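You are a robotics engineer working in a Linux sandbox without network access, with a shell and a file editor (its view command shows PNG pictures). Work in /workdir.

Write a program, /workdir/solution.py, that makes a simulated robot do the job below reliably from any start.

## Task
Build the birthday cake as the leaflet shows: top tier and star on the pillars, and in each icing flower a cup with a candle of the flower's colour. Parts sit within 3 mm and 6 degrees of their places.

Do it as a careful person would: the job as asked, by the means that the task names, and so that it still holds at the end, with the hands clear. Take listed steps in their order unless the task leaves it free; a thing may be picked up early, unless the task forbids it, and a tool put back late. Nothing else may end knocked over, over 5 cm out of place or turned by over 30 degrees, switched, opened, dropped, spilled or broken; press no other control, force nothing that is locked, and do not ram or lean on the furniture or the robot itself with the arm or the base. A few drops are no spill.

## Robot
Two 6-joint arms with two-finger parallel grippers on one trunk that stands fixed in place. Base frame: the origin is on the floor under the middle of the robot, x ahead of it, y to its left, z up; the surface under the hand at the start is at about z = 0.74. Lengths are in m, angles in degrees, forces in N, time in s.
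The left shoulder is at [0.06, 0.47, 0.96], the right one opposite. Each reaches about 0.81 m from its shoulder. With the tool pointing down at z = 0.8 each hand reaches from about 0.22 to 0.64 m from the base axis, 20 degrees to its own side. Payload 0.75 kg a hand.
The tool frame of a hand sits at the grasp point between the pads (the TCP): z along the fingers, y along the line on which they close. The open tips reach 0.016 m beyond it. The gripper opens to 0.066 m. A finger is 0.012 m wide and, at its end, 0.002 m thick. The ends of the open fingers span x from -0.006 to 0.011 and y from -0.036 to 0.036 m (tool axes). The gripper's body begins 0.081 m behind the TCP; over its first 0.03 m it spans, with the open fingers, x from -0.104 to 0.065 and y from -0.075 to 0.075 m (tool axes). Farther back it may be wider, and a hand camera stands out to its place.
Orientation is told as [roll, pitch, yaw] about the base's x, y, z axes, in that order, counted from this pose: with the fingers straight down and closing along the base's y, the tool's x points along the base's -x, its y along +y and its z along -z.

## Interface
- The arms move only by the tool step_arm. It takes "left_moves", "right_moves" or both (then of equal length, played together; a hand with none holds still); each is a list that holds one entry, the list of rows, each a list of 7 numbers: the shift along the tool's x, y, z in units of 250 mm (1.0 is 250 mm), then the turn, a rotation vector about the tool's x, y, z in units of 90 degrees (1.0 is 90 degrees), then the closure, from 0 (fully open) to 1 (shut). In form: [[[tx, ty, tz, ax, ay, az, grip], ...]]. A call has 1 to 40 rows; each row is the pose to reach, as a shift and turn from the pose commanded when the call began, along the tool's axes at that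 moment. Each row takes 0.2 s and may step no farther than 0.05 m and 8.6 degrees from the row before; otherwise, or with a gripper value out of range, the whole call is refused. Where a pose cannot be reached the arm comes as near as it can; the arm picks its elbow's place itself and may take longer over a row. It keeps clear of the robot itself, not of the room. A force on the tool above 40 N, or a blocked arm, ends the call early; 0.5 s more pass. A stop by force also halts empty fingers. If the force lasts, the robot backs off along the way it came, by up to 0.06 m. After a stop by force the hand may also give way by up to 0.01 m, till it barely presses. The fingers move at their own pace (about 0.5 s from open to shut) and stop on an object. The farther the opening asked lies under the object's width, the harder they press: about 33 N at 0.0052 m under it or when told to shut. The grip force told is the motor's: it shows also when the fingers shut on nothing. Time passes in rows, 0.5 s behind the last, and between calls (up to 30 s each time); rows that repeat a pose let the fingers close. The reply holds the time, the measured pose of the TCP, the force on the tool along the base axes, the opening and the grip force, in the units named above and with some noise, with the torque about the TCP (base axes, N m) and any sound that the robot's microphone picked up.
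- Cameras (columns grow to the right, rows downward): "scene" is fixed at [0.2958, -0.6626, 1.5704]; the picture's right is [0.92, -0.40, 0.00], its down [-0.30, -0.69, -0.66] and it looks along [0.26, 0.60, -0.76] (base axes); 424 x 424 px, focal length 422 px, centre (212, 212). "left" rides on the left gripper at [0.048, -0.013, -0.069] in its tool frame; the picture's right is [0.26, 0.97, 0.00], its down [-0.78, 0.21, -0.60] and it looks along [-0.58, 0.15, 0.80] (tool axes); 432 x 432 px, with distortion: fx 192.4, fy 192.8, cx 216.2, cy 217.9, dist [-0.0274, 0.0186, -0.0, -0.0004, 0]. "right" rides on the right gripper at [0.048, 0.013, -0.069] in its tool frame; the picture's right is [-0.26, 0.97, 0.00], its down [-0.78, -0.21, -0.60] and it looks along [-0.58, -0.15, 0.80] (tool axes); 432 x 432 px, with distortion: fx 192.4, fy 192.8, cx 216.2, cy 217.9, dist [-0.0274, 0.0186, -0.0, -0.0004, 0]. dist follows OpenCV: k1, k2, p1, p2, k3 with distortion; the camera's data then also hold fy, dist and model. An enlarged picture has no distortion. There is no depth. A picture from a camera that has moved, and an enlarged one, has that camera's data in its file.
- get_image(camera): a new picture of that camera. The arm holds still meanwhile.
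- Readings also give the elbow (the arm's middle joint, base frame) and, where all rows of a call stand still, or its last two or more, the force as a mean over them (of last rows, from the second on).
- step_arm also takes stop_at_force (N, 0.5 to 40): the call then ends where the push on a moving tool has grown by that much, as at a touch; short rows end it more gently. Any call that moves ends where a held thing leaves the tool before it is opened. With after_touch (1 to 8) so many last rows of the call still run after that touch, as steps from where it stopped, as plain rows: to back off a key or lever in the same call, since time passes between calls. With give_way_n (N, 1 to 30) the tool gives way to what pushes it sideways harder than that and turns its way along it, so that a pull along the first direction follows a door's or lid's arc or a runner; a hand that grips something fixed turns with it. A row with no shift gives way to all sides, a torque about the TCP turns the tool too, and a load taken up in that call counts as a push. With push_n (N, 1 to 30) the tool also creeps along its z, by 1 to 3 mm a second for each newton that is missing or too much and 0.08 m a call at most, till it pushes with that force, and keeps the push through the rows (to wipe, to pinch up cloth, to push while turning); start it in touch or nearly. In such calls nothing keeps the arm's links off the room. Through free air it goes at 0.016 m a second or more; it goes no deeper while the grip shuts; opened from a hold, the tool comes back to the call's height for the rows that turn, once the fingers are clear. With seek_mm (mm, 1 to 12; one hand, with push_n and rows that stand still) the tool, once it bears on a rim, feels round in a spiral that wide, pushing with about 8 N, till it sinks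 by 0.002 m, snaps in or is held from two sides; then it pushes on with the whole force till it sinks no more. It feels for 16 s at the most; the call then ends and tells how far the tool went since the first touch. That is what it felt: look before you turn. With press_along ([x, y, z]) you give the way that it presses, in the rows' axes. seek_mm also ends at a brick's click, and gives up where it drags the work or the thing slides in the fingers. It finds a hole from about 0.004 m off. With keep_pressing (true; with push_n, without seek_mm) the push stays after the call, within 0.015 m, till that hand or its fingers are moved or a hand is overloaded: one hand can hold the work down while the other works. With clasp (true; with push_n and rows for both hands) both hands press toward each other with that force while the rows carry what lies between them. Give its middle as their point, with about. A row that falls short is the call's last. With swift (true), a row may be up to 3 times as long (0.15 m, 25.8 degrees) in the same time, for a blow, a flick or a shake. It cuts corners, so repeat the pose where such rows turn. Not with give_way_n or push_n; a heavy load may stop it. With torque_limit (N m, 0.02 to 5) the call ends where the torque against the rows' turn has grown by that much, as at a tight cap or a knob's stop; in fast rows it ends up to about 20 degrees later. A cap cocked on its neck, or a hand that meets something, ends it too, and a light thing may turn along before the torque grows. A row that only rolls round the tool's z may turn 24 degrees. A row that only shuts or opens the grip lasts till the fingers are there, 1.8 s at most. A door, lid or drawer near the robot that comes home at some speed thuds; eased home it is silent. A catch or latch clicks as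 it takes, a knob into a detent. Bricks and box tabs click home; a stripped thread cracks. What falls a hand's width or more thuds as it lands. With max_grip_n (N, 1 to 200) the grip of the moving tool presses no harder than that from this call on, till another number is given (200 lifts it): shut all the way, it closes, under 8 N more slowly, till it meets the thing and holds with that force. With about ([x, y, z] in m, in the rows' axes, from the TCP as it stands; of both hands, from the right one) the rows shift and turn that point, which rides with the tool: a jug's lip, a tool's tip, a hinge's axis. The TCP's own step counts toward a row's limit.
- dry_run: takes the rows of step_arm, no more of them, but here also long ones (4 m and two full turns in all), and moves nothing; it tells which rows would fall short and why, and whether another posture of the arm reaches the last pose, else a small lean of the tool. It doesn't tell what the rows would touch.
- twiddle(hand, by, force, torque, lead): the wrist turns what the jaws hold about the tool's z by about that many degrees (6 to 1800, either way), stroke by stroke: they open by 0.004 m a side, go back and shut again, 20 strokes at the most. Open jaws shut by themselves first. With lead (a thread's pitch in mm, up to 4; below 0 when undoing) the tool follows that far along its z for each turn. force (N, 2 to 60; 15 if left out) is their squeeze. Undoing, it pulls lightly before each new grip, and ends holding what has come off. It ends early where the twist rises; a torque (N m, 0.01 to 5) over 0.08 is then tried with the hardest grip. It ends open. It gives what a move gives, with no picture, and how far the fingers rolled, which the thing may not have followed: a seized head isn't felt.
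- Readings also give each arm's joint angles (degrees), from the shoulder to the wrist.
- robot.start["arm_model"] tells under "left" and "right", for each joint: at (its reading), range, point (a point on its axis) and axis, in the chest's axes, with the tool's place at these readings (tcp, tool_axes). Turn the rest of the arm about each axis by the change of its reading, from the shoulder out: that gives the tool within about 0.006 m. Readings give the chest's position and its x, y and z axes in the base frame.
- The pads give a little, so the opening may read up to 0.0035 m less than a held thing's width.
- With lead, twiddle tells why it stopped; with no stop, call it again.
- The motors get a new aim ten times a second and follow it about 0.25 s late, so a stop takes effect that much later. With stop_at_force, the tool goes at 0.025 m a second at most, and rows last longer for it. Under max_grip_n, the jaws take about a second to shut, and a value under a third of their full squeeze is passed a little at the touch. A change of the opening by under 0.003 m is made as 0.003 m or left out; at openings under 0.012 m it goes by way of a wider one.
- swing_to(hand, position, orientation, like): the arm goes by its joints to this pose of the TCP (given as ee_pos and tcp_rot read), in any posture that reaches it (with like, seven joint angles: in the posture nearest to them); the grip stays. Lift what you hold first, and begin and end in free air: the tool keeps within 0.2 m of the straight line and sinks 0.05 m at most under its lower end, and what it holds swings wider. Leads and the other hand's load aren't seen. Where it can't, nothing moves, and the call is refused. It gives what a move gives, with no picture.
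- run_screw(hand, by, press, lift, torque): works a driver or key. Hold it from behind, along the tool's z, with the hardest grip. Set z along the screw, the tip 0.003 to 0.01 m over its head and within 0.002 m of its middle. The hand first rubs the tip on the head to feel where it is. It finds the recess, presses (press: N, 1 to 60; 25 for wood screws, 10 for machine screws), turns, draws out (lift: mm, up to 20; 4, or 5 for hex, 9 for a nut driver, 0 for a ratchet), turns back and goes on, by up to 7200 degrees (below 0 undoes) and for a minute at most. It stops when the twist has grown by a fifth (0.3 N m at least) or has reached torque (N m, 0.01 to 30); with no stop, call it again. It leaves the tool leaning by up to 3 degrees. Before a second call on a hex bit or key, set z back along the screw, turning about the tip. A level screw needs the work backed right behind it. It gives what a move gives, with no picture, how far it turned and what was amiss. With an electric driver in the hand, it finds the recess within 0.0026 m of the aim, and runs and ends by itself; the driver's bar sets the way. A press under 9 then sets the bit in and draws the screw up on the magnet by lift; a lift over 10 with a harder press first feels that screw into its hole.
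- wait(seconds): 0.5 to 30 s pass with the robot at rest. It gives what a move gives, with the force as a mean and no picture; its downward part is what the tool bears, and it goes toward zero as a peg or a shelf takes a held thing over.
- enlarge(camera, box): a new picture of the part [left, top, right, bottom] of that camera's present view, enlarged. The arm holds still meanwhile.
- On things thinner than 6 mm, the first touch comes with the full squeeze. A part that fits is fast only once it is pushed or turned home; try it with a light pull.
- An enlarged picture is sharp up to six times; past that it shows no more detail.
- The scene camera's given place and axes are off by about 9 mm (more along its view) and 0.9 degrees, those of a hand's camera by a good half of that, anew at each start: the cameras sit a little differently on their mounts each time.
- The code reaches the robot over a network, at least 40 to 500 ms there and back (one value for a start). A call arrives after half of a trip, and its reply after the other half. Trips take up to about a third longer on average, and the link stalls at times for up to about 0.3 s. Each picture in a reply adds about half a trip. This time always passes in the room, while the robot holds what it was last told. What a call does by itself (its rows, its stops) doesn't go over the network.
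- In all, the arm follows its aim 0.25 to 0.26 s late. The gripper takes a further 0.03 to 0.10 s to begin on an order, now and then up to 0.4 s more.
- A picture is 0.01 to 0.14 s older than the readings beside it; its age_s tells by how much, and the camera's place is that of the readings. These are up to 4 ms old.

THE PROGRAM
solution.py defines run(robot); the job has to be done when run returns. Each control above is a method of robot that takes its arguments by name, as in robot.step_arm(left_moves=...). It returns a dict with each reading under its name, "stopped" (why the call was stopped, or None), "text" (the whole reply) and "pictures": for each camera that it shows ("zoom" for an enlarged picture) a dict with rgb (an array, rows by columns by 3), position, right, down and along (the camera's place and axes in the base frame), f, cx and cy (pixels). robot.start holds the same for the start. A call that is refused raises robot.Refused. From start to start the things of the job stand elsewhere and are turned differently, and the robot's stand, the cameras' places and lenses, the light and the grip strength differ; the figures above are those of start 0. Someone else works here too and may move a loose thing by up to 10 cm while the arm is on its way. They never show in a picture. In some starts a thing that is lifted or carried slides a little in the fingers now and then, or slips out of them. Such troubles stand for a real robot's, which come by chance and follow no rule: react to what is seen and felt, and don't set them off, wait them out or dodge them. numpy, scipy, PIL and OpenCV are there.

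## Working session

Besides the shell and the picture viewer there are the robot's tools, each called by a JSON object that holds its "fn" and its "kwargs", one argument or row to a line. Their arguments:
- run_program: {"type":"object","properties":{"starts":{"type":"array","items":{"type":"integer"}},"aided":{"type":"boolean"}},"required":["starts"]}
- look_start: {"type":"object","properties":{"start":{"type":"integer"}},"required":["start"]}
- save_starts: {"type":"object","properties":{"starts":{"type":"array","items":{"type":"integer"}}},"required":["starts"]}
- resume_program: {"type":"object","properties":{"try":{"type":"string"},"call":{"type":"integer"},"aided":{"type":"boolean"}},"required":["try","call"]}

Start 0 reads:
t: 0.0
left_ee_pos: [0.3568, 0.2183, 1.0668]
left_tcp_rot: [0.4, 0.5, 0.0]
left_force: [1.1, -0.4, 1.1]
left_moment: [-0.03, -0.04, 0.01]
left_opening: 0.066
left_gripper_force: 0.1
left_joint angles: [40.3, 6.2, 0.0, 81.0, 0.0, 93.4, 40.2]
left_elbow: [0.1301, 0.411, 1.252]
right_ee_pos: [0.3458, -0.0741, 0.9839]
right_tcp_rot: [-0.7, 0.5, 0.1]
right_force: [1.1, 0.8, 0.0]
right_moment: [-0.05, 0.05, -0.01]
right_opening: 0.066
right_gripper_force: 0.1
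right_joint angles: [54.2, 27.6, 0.0, 65.3, 0.0, 88.0, 54.1]
right_elbow: [0.172, -0.315, 1.1982]
chest position: [0.0001, -0.0001, 0.96]
chest axes: [[1.0, 0.0, 0.0], [0.0, 1.0, 0.0], [0.0, 0.0, 1.0]]
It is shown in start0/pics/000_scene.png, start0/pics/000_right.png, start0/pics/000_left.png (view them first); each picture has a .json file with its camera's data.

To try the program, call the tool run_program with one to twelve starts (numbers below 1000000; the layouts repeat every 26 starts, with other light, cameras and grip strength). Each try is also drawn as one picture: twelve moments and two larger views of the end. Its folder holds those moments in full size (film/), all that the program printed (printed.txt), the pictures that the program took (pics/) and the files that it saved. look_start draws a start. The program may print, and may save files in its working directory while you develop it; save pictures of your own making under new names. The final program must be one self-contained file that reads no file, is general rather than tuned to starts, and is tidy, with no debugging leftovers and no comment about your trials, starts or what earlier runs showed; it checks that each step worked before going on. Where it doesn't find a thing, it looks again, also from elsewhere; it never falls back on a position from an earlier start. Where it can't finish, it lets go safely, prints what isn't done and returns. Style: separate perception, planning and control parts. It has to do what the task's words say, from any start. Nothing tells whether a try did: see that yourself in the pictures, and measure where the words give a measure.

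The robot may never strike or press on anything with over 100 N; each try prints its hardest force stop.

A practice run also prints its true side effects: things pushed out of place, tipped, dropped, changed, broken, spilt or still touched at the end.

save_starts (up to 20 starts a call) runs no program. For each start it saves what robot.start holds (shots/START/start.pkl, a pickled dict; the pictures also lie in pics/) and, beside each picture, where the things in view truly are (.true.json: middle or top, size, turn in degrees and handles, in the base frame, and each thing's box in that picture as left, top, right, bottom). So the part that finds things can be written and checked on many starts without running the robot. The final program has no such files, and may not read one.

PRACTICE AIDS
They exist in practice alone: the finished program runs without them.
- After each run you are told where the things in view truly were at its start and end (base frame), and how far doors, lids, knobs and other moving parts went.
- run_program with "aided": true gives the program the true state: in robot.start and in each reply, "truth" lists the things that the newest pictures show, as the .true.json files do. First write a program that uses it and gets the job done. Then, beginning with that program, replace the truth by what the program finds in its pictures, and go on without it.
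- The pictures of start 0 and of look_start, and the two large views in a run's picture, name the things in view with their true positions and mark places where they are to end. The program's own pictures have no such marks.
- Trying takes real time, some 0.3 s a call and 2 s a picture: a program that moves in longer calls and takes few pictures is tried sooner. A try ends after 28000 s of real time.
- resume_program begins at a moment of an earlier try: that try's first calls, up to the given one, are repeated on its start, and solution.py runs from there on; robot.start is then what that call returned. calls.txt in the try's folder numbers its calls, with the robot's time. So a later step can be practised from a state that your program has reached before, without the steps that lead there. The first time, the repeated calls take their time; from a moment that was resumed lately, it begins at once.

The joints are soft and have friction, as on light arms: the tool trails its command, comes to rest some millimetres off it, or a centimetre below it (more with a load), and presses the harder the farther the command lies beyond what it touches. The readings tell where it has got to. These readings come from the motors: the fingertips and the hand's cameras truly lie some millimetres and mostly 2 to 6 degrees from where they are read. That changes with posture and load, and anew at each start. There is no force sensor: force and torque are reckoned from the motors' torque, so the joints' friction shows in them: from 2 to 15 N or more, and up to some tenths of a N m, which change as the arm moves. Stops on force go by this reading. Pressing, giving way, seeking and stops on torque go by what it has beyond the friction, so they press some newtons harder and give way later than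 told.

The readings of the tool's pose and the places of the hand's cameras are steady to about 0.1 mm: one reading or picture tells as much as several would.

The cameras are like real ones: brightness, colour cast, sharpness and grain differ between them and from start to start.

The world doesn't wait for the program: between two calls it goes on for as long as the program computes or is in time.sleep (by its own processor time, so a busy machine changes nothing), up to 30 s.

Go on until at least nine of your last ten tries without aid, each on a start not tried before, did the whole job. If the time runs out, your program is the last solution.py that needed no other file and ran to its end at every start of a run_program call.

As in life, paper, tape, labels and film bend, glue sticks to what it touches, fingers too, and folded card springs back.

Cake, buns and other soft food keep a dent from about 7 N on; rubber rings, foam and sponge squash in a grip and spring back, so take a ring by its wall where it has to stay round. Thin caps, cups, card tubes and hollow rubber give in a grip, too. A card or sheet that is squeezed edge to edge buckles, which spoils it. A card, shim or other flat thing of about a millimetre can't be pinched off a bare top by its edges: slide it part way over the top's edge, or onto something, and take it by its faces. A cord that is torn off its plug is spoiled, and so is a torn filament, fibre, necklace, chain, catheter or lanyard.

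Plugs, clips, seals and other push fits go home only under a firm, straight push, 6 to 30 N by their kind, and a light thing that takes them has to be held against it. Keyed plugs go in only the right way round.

```bash
cd /workdir; ls -laR . | head -50; cat start0/pics/*.json; nproc; free -g; python3 -c "import cv2, scipy, numpy; print(cv2.__version__, scipy.__version__, numpy.__version__)"; pip list 2>/dev/null
```

```text
.:
total 16
drwxr-xr-x  4 agent agent 4096 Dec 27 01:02 .
drwxr-xr-x 22 root  root  4096 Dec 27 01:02 ..
drwxr-xr-x  2 agent agent 4096 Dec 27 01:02 pics
drwxr-xr-x  3 agent agent 4096 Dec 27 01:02 start0

./pics:
total 8
drwxr-xr-x 2 agent agent 4096 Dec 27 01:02 .
drwxr-xr-x 4 agent agent 4096 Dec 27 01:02 ..

./start0:
total 12
drwxr-xr-x 3 agent agent 4096 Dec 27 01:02 .
drwxr-xr-x 4 agent agent 4096 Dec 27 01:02 ..
drwxr-xr-x 2 agent agent 4096 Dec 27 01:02 pics

./start0/pics:
total 888
drwxr-xr-x 2 agent agent   4096 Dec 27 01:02 .
drwxr-xr-x 3 agent agent   4096 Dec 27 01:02 ..
-rw-r--r-- 1 agent agent    275 Jan  1  1970 000_left.json
-rw-r--r-- 1 agent agent 300011 Jan  1  1970 000_left.png
-rw-r--r-- 1 agent agent    276 Jan  1  1970 000_right.json
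-rw-r--r-- 1 agent agent 255366 Jan  1  1970 000_right.png
-rw-r--r-- 1 agent agent    199 Jan  1  1970 000_scene.json
-rw-r--r-- 1 agent agent 327420 Jan  1  1970 000_scene.png
{"position": [0.3102, 0.2054, 1.1357], "right": [-0.2552, 0.9668, 0.0086], "down": [0.7808, 0.2008, 0.5916], "along": [0.5703, 0.1577, -0.8062], "f": 192.4, "cx": 216.2, "cy": 217.9, "fy": 192.8, "dist": [-0.0274, 0.0186, -0.0, -0.0004, 0], "model": "radial", "age_s": 0.022}{"position": [0.298, -0.0611, 1.0521], "right": [0.2555, 0.9667, -0.013], "down": [0.7813, -0.1986, 0.5917], "along": [0.5694, -0.1613, -0.8061], "f": 192.4, "cx": 216.2, "cy": 217.9, "fy": 192.8, "dist": [-0.0274, 0.0186, -0.0, -0.0004, 0], "model": "radial", "age_s": 0.019}{"position": [0.2958, -0.6626, 1.5704], "right": [0.9182, -0.3961, 0.0], "down": [-0.2993, -0.6937, -0.6551], "along": [0.2595, 0.6015, -0.7555], "f": 422.3, "cx": 212.0, "cy": 212.0, "age_s": 0.026}2
               total        used        free      shared  buff/cache   available
Mem:               3           0           3           0           0           3
Swap:              0           0           0
4.12.0 1.16.1 2.3.5
```

View /workdir/start0/pics/000_scene.png

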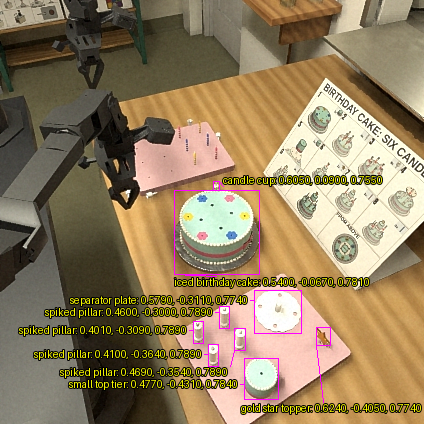

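View /workdir/start0/pics/000_right.png

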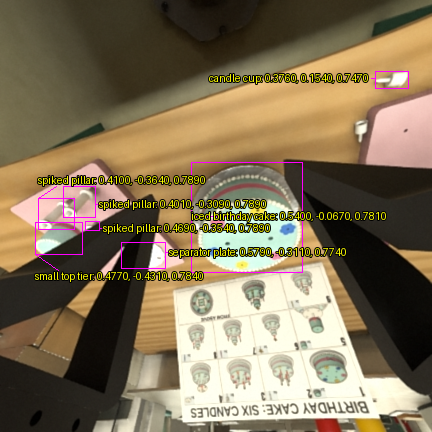

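View /workdir/start0/pics/000_left.png

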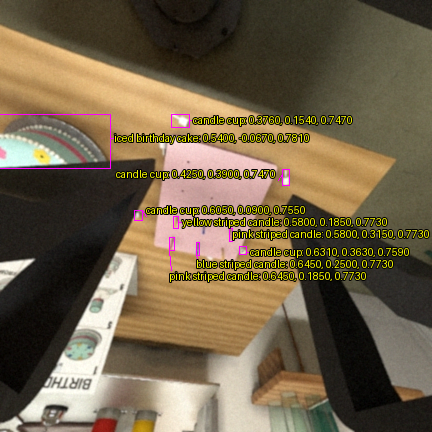

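{"fn": "save_starts", "kwargs": {
  "starts": [0,1,2,3,4,5,6,7,8,9,10,11,12]
}}

```text
shots/0: start.pkl, pics/000_scene.true.json, pics/000_right.true.json, pics/000_left.true.json
shots/1: start.pkl, pics/000_scene.true.json, pics/000_right.true.json, pics/000_left.true.json
shots/2: start.pkl, pics/000_scene.true.json, pics/000_right.true.json, pics/000_left.true.json
shots/3: start.pkl, pics/000_scene.true.json, pics/000_right.true.json, pics/000_left.true.json
shots/4: start.pkl, pics/000_scene.true.json, pics/000_right.true.json, pics/000_left.true.json
shots/5: start.pkl, pics/000_scene.true.json, pics/000_right.true.json, pics/000_left.true.json
shots/6: start.pkl, pics/000_scene.true.json, pics/000_right.true.json, pics/000_left.true.json
shots/7: start.pkl, pics/000_scene.true.json, pics/000_right.true.json, pics/000_left.true.json
shots/8: start.pkl, pics/000_scene.true.json, pics/000_right.true.json, pics/000_left.true.json
shots/9: start.pkl, pics/000_scene.true.json, pics/000_right.true.json, pics/000_left.true.json
shots/10: start.pkl, pics/000_scene.true.json, pics/000_right.true.json, pics/000_left.true.json
shots/11: start.pkl, pics/000_scene.true.json, pics/000_right.true.json, pics/000_left.true.json
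shots/12: start.pkl, pics/000_scene.true.json, pics/000_right.true.json, pics/000_left.true.json
```

{"fn": "save_starts", "kwargs": {
  "starts": [13,14,15,16,17,18,19,20,21,22,23,24,25]
}}

```text
shots/13: start.pkl, pics/000_scene.true.json, pics/000_right.true.json, pics/000_left.true.json
shots/14: start.pkl, pics/000_scene.true.json, pics/000_right.true.json, pics/000_left.true.json
shots/15: start.pkl, pics/000_scene.true.json, pics/000_right.true.json, pics/000_left.true.json
shots/16: start.pkl, pics/000_scene.true.json, pics/000_right.true.json, pics/000_left.true.json
shots/17: start.pkl, pics/000_scene.true.json, pics/000_right.true.json, pics/000_left.true.json
shots/18: start.pkl, pics/000_scene.true.json, pics/000_right.true.json, pics/000_left.true.json
shots/19: start.pkl, pics/000_scene.true.json, pics/000_right.true.json, pics/000_left.true.json
shots/20: start.pkl, pics/000_scene.true.json, pics/000_right.true.json, pics/000_left.true.json
shots/21: start.pkl, pics/000_scene.true.json, pics/000_right.true.json, pics/000_left.true.json
shots/22: start.pkl, pics/000_scene.true.json, pics/000_right.true.json, pics/000_left.true.json
shots/23: start.pkl, pics/000_scene.true.json, pics/000_right.true.json, pics/000_left.true.json
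shots/24: start.pkl, pics/000_scene.true.json, pics/000_right.true.json, pics/000_left.true.json
shots/25: start.pkl, pics/000_scene.true.json, pics/000_right.true.json, pics/000_left.true.json
```

```bash
cd /workdir; ls shots/0/pics; cat shots/0/pics/000_scene.true.json; echo; cat shots/0/pics/000_left.true.json; echo; python3 -c "
import pickle
d=pickle.load(open('shots/0/start.pkl','rb'))
for k,v in d.items():
    if k=='pictures':
        for c,p in v.items(): print(c,{a:(b if a!='rgb' else b.shape) for a,b in p.items()})
    else: print(k,repr(v))
"
```

```text
000_left.json
000_left.png
000_left.true.json
000_right.json
000_right.png
000_right.true.json
000_scene.json
000_scene.png
000_scene.true.json
{"time_s": 0.0, "things": [{"name": "iced birthday cake", "centre": [0.54, -0.067, 0.781], "size": [0.21, 0.21, 0.082], "yaw": 39.0, "tilt": 0, "foot_top_z": [0.74, 0.822], "box": [174, 190, 259, 274]}, {"name": "spiked pillar", "centre": [0.401, -0.309, 0.789], "size": [0.02, 0.02, 0.093], "yaw": -81.0, "tilt": 0, "foot_top_z": [0.743, 0.836], "box": [193, 321, 203, 343]}, {"name": "spiked pillar", "centre": [0.46, -0.3, 0.789], "size": [0.02, 0.02, 0.093], "yaw": -81.0, "tilt": 0, "foot_top_z": [0.743, 0.836], "box": [219, 306, 229, 328]}, {"name": "spiked pillar", "centre": [0.41, -0.364, 0.789], "size": [0.02, 0.02, 0.093], "yaw": -81.0, "tilt": 0, "foot_top_z": [0.743, 0.836], "box": [208, 344, 218, 366]}, {"name": "spiked pillar", "centre": [0.469, -0.354, 0.789], "size": [0.02, 0.02, 0.093], "yaw": -81.0, "tilt": 0, "foot_top_z": [0.743, 0.836], "box": [234, 328, 245, 350]}, {"name": "separator plate", "centre": [0.579, -0.311, 0.774], "size": [0.098, 0.098, 0.029], "yaw": -81.0, "tilt": 0, "foot_top_z": [0.76, 0.789], "box": [254, 290, 301, 333]}, {"name":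 "small top tier", "centre": [0.477, -0.431, 0.784], "size": [0.058, 0.058, 0.048], "yaw": -81.0, "tilt": 0, "foot_top_z": [0.76, 0.808], "box": [244, 358, 278, 399]}, {"name": "gold star topper", "centre": [0.624, -0.405, 0.774], "size": [0.038, 0.005, 0.062], "yaw": -81.0, "tilt": 0, "foot_top_z": [0.743, 0.805], "box": [316, 327, 330, 345]}, {"name": "pink striped candle", "centre": [0.58, 0.315, 0.773], "size": [0.006, 0.006, 0.06], "yaw": -90.0, "tilt": 0, "foot_top_z": [0.743, 0.803]}, {"name": "candle cup", "centre": [0.376, 0.154, 0.747], "size": [0.016, 0.016, 0.03], "yaw": 164.0, "tilt": 88, "foot_top_z": [0.736, 0.758]}, {"name": "blue striped candle", "centre": [0.645, 0.25, 0.773], "size": [0.006, 0.006, 0.06], "yaw": -90.0, "tilt": 0, "foot_top_z": [0.743, 0.803]}, {"name": "candle cup", "centre": [0.605, 0.09, 0.755], "size": [0.016, 0.016, 0.03], "yaw": 145.0, "tilt": 180, "foot_top_z": [0.74, 0.77], "box": [213, 181, 219, 190]}, {"name": "yellow striped candle", "centre": [0.58, 0.185, 0.773], "size": [0.006, 0.006, 0.06], "yaw": -90.0, "tilt": 0, "foot_top_z": [0.743, 0.803]}, {"name": "candle cup", "centre": [0.631, 0.363, 0.759], "size": [0.016, 0.016, 0.03], "yaw": -16.0, "tilt": 6, "foot_top_z": [0.743, 0.775]}, {"name": "pink striped candle", "centre": [0.645, 0.185, 0.773], "size": [0.006, 0.006, 0.06], "yaw": -90.0, "tilt": 0, "foot_top_z": [0.743, 0.803]}, {"name": "candle cup", "centre": [0.425, 0.39, 0.747], "size": [0.016, 0.016, 0.03], "yaw": -64.0, "tilt": 86, "foot_top_z": [0.736, 0.757]}]}
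{"time_s": 0.0, "things": [{"name": "iced birthday cake", "centre": [0.54, -0.067, 0.781], "size": [0.21, 0.21, 0.082], "yaw": 39.0, "tilt": 0, "foot_top_z": [0.74, 0.822], "box": [-3, 114, 110, 168]}, {"name": "spiked pillar", "centre": [0.401, -0.309, 0.789], "size": [0.02, 0.02, 0.093], "yaw": -81.0, "tilt": 0, "foot_top_z": [0.743, 0.836]}, {"name": "spiked pillar", "centre": [0.46, -0.3, 0.789], "size": [0.02, 0.02, 0.093], "yaw": -81.0, "tilt": 0, "foot_top_z": [0.743, 0.836]}, {"name": "spiked pillar", "centre": [0.41, -0.364, 0.789], "size": [0.02, 0.02, 0.093], "yaw": -81.0, "tilt": 0, "foot_top_z": [0.743, 0.836]}, {"name": "spiked pillar", "centre": [0.469, -0.354, 0.789], "size": [0.02, 0.02, 0.093], "yaw": -81.0, "tilt": 0, "foot_top_z": [0.743, 0.836]}, {"name": "separator plate", "centre": [0.579, -0.311, 0.774], "size": [0.098, 0.098, 0.029], "yaw": -81.0, "tilt": 0, "foot_top_z": [0.76, 0.789]}, {"name": "small top tier", "centre": [0.477, -0.431, 0.784], "size": [0.058, 0.058, 0.048], "yaw": -81.0, "tilt": 0, "foot_top_z": [0.76, 0.808]}, {"name": "gold star topper", "centre": [0.624, -0.405, 0.774], "size": [0.038, 0.005, 0.062], "yaw": -81.0, "tilt": 0, "foot_top_z": [0.743, 0.805]}, {"name": "pink striped candle", "centre": [0.58, 0.315, 0.773], "size": [0.006, 0.006, 0.06], "yaw": -90.0, "tilt": 0, "foot_top_z": [0.743, 0.803], "box": [229, 228, 232, 241]}, {"name": "candle cup", "centre": [0.376, 0.154, 0.747], "size": [0.016, 0.016, 0.03], "yaw": 164.0, "tilt": 88, "foot_top_z": [0.736, 0.758], "box": [171, 114, 189, 127]}, {"name": "blue striped candle", "centre": [0.645, 0.25, 0.773], "size": [0.006, 0.006, 0.06], "yaw": -90.0, "tilt": 0, "foot_top_z": [0.743, 0.803], "box": [196, 242, 199, 255]}, {"name": "candle cup", "centre": [0.605, 0.09, 0.755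], "size": [0.016, 0.016, 0.03], "yaw": 145.0, "tilt": 180, "foot_top_z": [0.74, 0.77], "box": [134, 210, 142, 220]}, {"name": "yellow striped candle", "centre": [0.58, 0.185, 0.773], "size": [0.006, 0.006, 0.06], "yaw": -90.0, "tilt": 0, "foot_top_z": [0.743, 0.803], "box": [173, 216, 178, 228]}, {"name": "candle cup", "centre": [0.631, 0.363, 0.759], "size": [0.016, 0.016, 0.03], "yaw": -16.0, "tilt": 6, "foot_top_z": [0.743, 0.775], "box": [239, 246, 246, 254]}, {"name": "pink striped candle", "centre": [0.645, 0.185, 0.773], "size": [0.006, 0.006, 0.06], "yaw": -90.0, "tilt": 0, "foot_top_z": [0.743, 0.803], "box": [169, 237, 174, 250]}, {"name": "candle cup", "centre": [0.425, 0.39, 0.747], "size": [0.016, 0.016, 0.03], "yaw": -64.0, "tilt": 86, "foot_top_z": [0.736, 0.757], "box": [282, 169, 289, 185]}]}
stopped None
text 't: 0.0\nleft_ee_pos: [0.3568, 0.2183, 1.0668]\nleft_tcp_rot: [0.4, 0.5, 0.0]\nleft_force: [1.1, -0.4, 1.1]\nleft_moment: [-0.03, -0.04, 0.01]\nleft_opening: 0.066\nleft_gripper_force: 0.1\nleft_joint angles: [40.3, 6.2, 0.0, 81.0, 0.0, 93.4, 40.2]\nleft_elbow: [0.1301, 0.411, 1.252]\nright_ee_pos: [0.3458, -0.0741, 0.9839]\nright_tcp_rot: [-0.7, 0.5, 0.1]\nright_force: [1.1, 0.8, 0.0]\nright_moment: [-0.05, 0.05, -0.01]\nright_opening: 0.066\nright_gripper_force: 0.1\nright_joint angles: [54.2, 27.6, 0.0, 65.3, 0.0, 88.0, 54.1]\nright_elbow: [0.172, -0.315, 1.1982]\nchest position: [0.0001, -0.0001, 0.96]\nchest axes: [[1.0, 0.0, 0.0], [0.0, 1.0, 0.0], [0.0, 0.0, 1.0]]'
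t 0.0
left_ee_pos [0.3568, 0.2183, 1.0668]
left_tcp_rot [0.4, 0.5, 0.0]
left_force [1.1, -0.4, 1.1]
left_moment [-0.03, -0.04, 0.01]
left_opening 0.066
left_gripper_force 0.1
left_joint angles [40.3, 6.2, 0.0, 81.0, 0.0, 93.4, 40.2]
left_elbow [0.1301, 0.411, 1.252]
right_ee_pos [0.3458, -0.0741, 0.9839]
right_tcp_rot [-0.7, 0.5, 0.1]
right_force [1.1, 0.8, 0.0]
right_moment [-0.05, 0.05, -0.01]
right_opening 0.066
right_gripper_force 0.1
right_joint angles [54.2, 27.6, 0.0, 65.3, 0.0, 88.0, 54.1]
right_elbow [0.172, -0.315, 1.1982]
chest position [0.0001, -0.0001, 0.96]
chest axes [[1.0, 0.0, 0.0], [0.0, 1.0, 0.0], [0.0, 0.0, 1.0]]
scene {'position': array([ 0.2958, -0.6626,  1.5704]), 'right': array([ 0.9182, -0.3961,  0.    ]), 'down': array([-0.2993, -0.6937, -0.6551]), 'along': array([ 0.2595,  0.6015, -0.7555]), 'f': 422.3, 'cx': 212.0, 'cy': 212.0, 'age_s': 0.026, 'rgb': (424, 424, 3)}
right {'position': array([ 0.298 , -0.0611,  1.0521]), 'right': array([ 0.2555,  0.9667, -0.013 ]), 'down': array([ 0.7813, -0.1986,  0.5917]), 'along': array([ 0.5694, -0.1613, -0.8061]), 'f': 192.4, 'cx': 216.2, 'cy': 217.9, 'fy': 192.8, 'dist': array([-0.0274,  0.0186, -0.    , -0.0004,  0.    ]), 'model': 'radial', 'age_s': 0.019, 'rgb': (432, 432, 3)}
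left {'position': array([0.3102, 0.2054, 1.1357]), 'right': array([-0.2552,  0.9668,  0.0086]), 'down': array([0.7808, 0.2008, 0.5916]), 'along': array([ 0.5703,  0.1577, -0.8062]), 'f': 192.4, 'cx': 216.2, 'cy': 217.9, 'fy': 192.8, 'dist': array([-0.0274,  0.0186, -0.    , -0.0004,  0.    ]), 'model': 'radial', 'age_s': 0.022, 'rgb': (432, 432, 3)}
arm_model {'left': {'at': [40.28, 6.18, 0.0, 81.02, 0.05, 93.41, 40.23], 'range': [[-175.0, 175.0], [-104.0, 70.0], [0.0, 0.0], [2.0, 178.0], [-175.0, 175.0], [-105.0, 126.0], [-175.0, 175.0]], 'point': [[0.06, 0.47, -0.048], [0.06, 0.47, 0.0], [0.06, 0.47, 0.0], [0.1298, 0.4108, 0.2918], [0.2822, 0.2817, 0.3016], [0.3584, 0.2171, 0.3065], [0.3575, 0.2177, 0.2017]], 'axis': [[0.0, 0.0, -1.0], [0.6466, 0.7628, 0.0], [0.0, 0.0, 0.0], [0.6466, 0.7628, 0.0], [-0.7619, 0.6458, -0.0487], [0.6466, 0.7628, -0.0008], [0.0087, -0.0063, 0.9999]], 'slides': [False, False, False, False, False, False, False], 'tcp': [0.3567, 0.2183, 0.1067], 'tool_axes': [[-1.0, 0.0003, 0.0079], [0.0003, 1.0, 0.0063], [-0.0079, 0.0063, -0.9999]]}, 'right': {'at': [54.16, 27.58, 0.0, 65.26, 0.05, 88.01, 54.06], 'range': [[-175.0, 175.0], [-104.0, 70.0], [0.0, 0.0], [2.0, 178.0], [-175.0, 175.0], [-105.0, 126.0], [-175.0, 175.0]], 'point': [[0.06, -0.47, -0.0481], [0.06, -0.47, 0.0], [0.06, -0.47, 0.0], [0.1722, -0.3146, 0.2384], [0.2892, -0.1527, 0.2284], [0.3476, -0.0717, 0.2235], [0.3467, -0.0729, 0.1188]], 'axis': [[0.0, 0.0, 1.0], [-0.8107, 0.5855, 0.0], [0.0, 0.0, 0.0], [-0.8107, 0.5855, 0.0], [0.5848, 0.8097, -0.0495], [-0.8107, 0.5855, 0.0009], [-0.0094, -0.0116, -0.9999]], 'slides': [False, False, False, False, False, False, False], 'tcp': [0.3458, -0.074, 0.0238], 'tool_axes': [[-1.0, -0.001, 0.0086], [-0.0011, 0.9999, -0.0116], [-0.0086, -0.0116,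 -0.9999]]}}
```

```bash
cd /workdir; cat > solution.py <<'E'
import numpy as np
def run(robot):
    for box in ([260,70,424,300],[280,80,360,160],[340,100,424,184],[270,130,350,210],[330,150,424,244],[290,200,390,300],[170,180,270,280],[130,105,240,215],[180,280,340,424],[185,300,255,370],[245,280,335,370],[230,345,300,415]):
        r=robot.enlarge(camera="scene",box=box)
        print(r['text'], {k:v for k,v in r['pictures']['zoom'].items() if k!='rgb'}, r['pictures']['zoom']['rgb'].shape)
    r=robot.enlarge(camera="right",box=[170,255,340,425])
    print(r['text'], {k:v for k,v in r['pictures']['zoom'].items() if k!='rgb'}, r['pictures']['zoom']['rgb'].shape)
    r=robot.get_image(camera="right")
    print(r.keys(), r['text'])
    print([a for a in dir(robot) if not a.startswith('_')])
E
```

```text
(no output)
```

{"fn": "run_program", "kwargs": {
  "starts": [0]
}}

```text
start 0: the program ran to its end; ended at 3 s after 14 calls; force stops 0; side effects: none; picture: runs/003_start0/film.png
truly, at the start (base frame, m): iced birthday cake middle [0.54, -0.067, 0.781], turned 39.0 degrees; spiked pillar middle [0.401, -0.309, 0.789], turned -81.0 degrees; spiked pillar middle [0.46, -0.3, 0.789], turned -81.0 degrees; spiked pillar middle [0.41, -0.364, 0.789], turned -81.0 degrees; spiked pillar middle [0.469, -0.354, 0.789], turned -81.0 degrees; separator plate middle [0.579, -0.311, 0.774], turned -81.0 degrees; small top tier middle [0.477, -0.431, 0.784], turned -81.0 degrees; gold star topper middle [0.624, -0.405, 0.774], turned -81.0 degrees; pink striped candle middle [0.58, 0.315, 0.773], turned -90.0 degrees; candle cup middle [0.376, 0.154, 0.747], turned 164.0 degrees; blue striped candle middle [0.645, 0.25, 0.773], turned -90.0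 degrees; candle cup middle [0.605, 0.09, 0.755], turned 145.0 degrees; yellow striped candle middle [0.58, 0.185, 0.773], turned -90.0 degrees; candle cup middle [0.631, 0.363, 0.759], turned -16.0 degrees; pink striped candle middle [0.645, 0.185, 0.773], turned -90.0 degrees; candle cup middle [0.425, 0.39, 0.747], turned -64.0 degrees
truly, at the end (base frame, m): iced birthday cake middle [0.54, -0.067, 0.781], turned 39.0 degrees; spiked pillar middle [0.401, -0.309, 0.789], turned -81.0 degrees; spiked pillar middle [0.46, -0.3, 0.789], turned -81.0 degrees; spiked pillar middle [0.41, -0.364, 0.789], turned -81.0 degrees; spiked pillar middle [0.469, -0.354, 0.789], turned -81.0 degrees; separator plate middle [0.579, -0.311, 0.774], turned -81.0 degrees; small top tier middle [0.477, -0.431, 0.784], turned -81.0 degrees; gold star topper middle [0.624, -0.405, 0.774], turned -81.0 degrees; pink striped candle middle [0.58, 0.315, 0.773], turned -90.0 degrees; candle cup middle [0.376, 0.154, 0.747], turned 164.0 degrees; blue striped candle middle [0.645, 0.25, 0.773], turned -90.0 degrees; candle cup middle [0.605, 0.09, 0.755], turned 145.0 degrees; yellow striped candle middle [0.58, 0.185, 0.773], turned -90.0 degrees; candle cup middle [0.631, 0.363, 0.759], turned -16.0 degrees; pink striped candle middle [0.645, 0.185, 0.773], turned -90.0 degrees; candle cup middle [0.425, 0.39, 0.747], turned -64.0 degrees
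7, 'age_s': 0.027} (424, 424, 3)
4.24 times; it has an f, cx and cy of its own {'position': array([ 0.2958, -0.6626,  1.5704]), 'right': array([ 0.9182, -0.3961,  0.    ]), 'down': array([-0.2993, -0.6937, -0.6551]), 'along': array([ 0.2595,  0.6015, -0.7555]), 'f': 1790.6, 'cx': -330.7, 'cy': 50.9, 'age_s': 0.022} (424, 424, 3)
4.24 times; it has an f, cx and cy of its own {'position': array([ 0.2958, -0.6626,  1.5704]), 'right': array([ 0.9182, -0.3961,  0.    ]), 'down': array([-0.2993, -0.6937, -0.6551]), 'along': array([ 0.2595,  0.6015, -0.7555]), 'f': 1790.6, 'cx': 178.1, 'cy': 135.7, 'age_s': 0.032} (424, 424, 3)
3.85 times; it has an f, cx and cy of its own {'position': array([ 0.2958, -0.6626,  1.5704]), 'right': array([ 0.9182, -0.3961,  0.    ]), 'down': array([-0.2993, -0.6937, -0.6551]), 'along': array([ 0.2595,  0.6015, -0.7555]), 'f': 1627.8, 'cx': 316.1, 'cy': 412.4, 'age_s': 0.051} (424, 424, 3)
2.65 times; it has an f, cx and cy of its own {'position': array([ 0.2958, -0.6626,  1.5704]), 'right': array([ 0.9182, -0.3961,  0.    ]), 'down': array([-0.2993, -0.6937, -0.6551]), 'along': array([ 0.2595,  0.6015, -0.7555]), 'f': 1119.1, 'cx': 84.8, 'cy': -137.8, 'age_s': 0.037} (424, 424, 3)
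6.06 times; it has an f, cx and cy of its own {'position': array([ 0.2958, -0.6626,  1.5704]), 'right': array([ 0.9182, -0.3961,  0.    ]), 'down': array([-0.2993, -0.6937, -0.6551]), 'along': array([ 0.2595,  0.6015, -0.7555]), 'f': 2558.0, 'cx': 163.5, 'cy': -533.0, 'age_s': 0.033} (424, 424, 3)
4.71 times; it has an f, cx and cy of its own {'position': array([ 0.2958, -0.6626,  1.5704]), 'right': array([ 0.9182, -0.3961,  0.    ]), 'down': array([-0.2993, -0.6937, -0.6551]), 'along': array([ 0.2595,  0.6015, -0.7555]), 'f': 1989.5, 'cx': -155.5, 'cy': -320.4, 'age_s': 0.019} (424, 424, 3)
6.06 times; it has an f, cx and cy of its own {'position': array([ 0.2958, -0.6626,  1.5704]), 'right': array([ 0.9182, -0.3961,  0.    ]), 'down': array([-0.2993, -0.6937, -0.6551]), 'along': array([ 0.2595,  0.6015, -0.7555]), 'f': 2558.0, 'cx': -109.0, 'cy': -805.6, 'age_s': 0.028} (424, 424, 3)
2.52 times; it has an f, cx and cy of its own {'position': array([ 0.298 , -0.0611,  1.0518]), 'right': array([ 0.2553,  0.9667, -0.013 ]), 'down': array([ 0.7809, -0.1983,  0.5923]), 'along': array([ 0.57  , -0.1613, -0.8057]), 'f': 483.9, 'cx': 117.1, 'cy': -92.2, 'age_s': 0.017} (432, 432, 3)
dict_keys(['stopped', 'text', 'taken', 'pictures']) taken
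['Refused', 'start']
```

```bash
cd /workdir; ls runs/003_start0 runs/003_start0/*/; cat runs/003_start0/calls.txt; cat > mont.py <<'E'
import sys, cv2, numpy as np
def mont(files,out,cols=3,size=None):
    ims=[cv2.imread(f) for f in files]
    s=size or max(max(i.shape[:2]) for i in ims)
    o=[]
    for f,i in zip(files,ims):
        k=s/max(i.shape[:2]); i=cv2.resize(i,None,fx=k,fy=k,interpolation=cv2.INTER_CUBIC if k>1 else cv2.INTER_AREA)
        c=np.zeros((s,s,3),np.uint8); c[:i.shape[0],:i.shape[1]]=i[:s,:s]
        cv2.putText(c,'/'.join(f.split('/')[-3:]).replace('/pics/',' ')[-40:],(3,12),cv2.FONT_HERSHEY_SIMPLEX,0.4,(0,255,255),1)
        o.append(c)
    while len(o)%cols: o.append(np.zeros((s,s,3),np.uint8))
    cv2.imwrite(out,np.vstack([np.hstack(o[i:i+cols]) for i in range(0,len(o),cols)]))
if __name__=='__main__':
    mont(sys.argv[4:],sys.argv[1],int(sys.argv[2]),int(sys.argv[3]))
E
ls runs/003_start0/pics/*zoom*.png | head -6 | xargs python3 mont.py /tmp/a.png 3 600;  ls runs/003_start0/pics/*zoom*.png | tail -7 | head -6 | xargs python3 mont.py /tmp/b.png 3 600
```

```text
runs/003_start0:
calls.txt
film
film.png
pics
printed.txt
solution.py

runs/003_start0/film/:
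00_0s.png
01_0s.png
02_0s.png
03_0s.png
04_0s.png
05_0s.png
06_3s.png
07_3s.png
08_3s.png
09_3s.png
10_3s.png
11_3s.png

runs/003_start0/pics/:
000_left.json
000_left.png
000_right.json
000_right.png
000_scene.json
000_scene.png
001_zoom.json
001_zoom.png
002_zoom.json
002_zoom.png
003_zoom.json
003_zoom.png
004_zoom.json
004_zoom.png
005_zoom.json
005_zoom.png
006_zoom.json
006_zoom.png
007_zoom.json
007_zoom.png
008_zoom.json
008_zoom.png
009_zoom.json
009_zoom.png
010_zoom.json
010_zoom.png
011_zoom.json
011_zoom.png
012_zoom.json
012_zoom.png
013_zoom.json
013_zoom.png
014_right.json
014_right.png
1 0.1 s enlarge
2 0.3 s enlarge
3 0.5 s enlarge
4 0.8 s enlarge
5 1.0 s enlarge
6 1.2 s enlarge
7 1.4 s enlarge
8 1.6 s enlarge
9 1.9 s enlarge
10 2.1 s enlarge
11 2.3 s enlarge
12 2.5 s enlarge
13 2.7 s enlarge
14 3.0 s get_image
```

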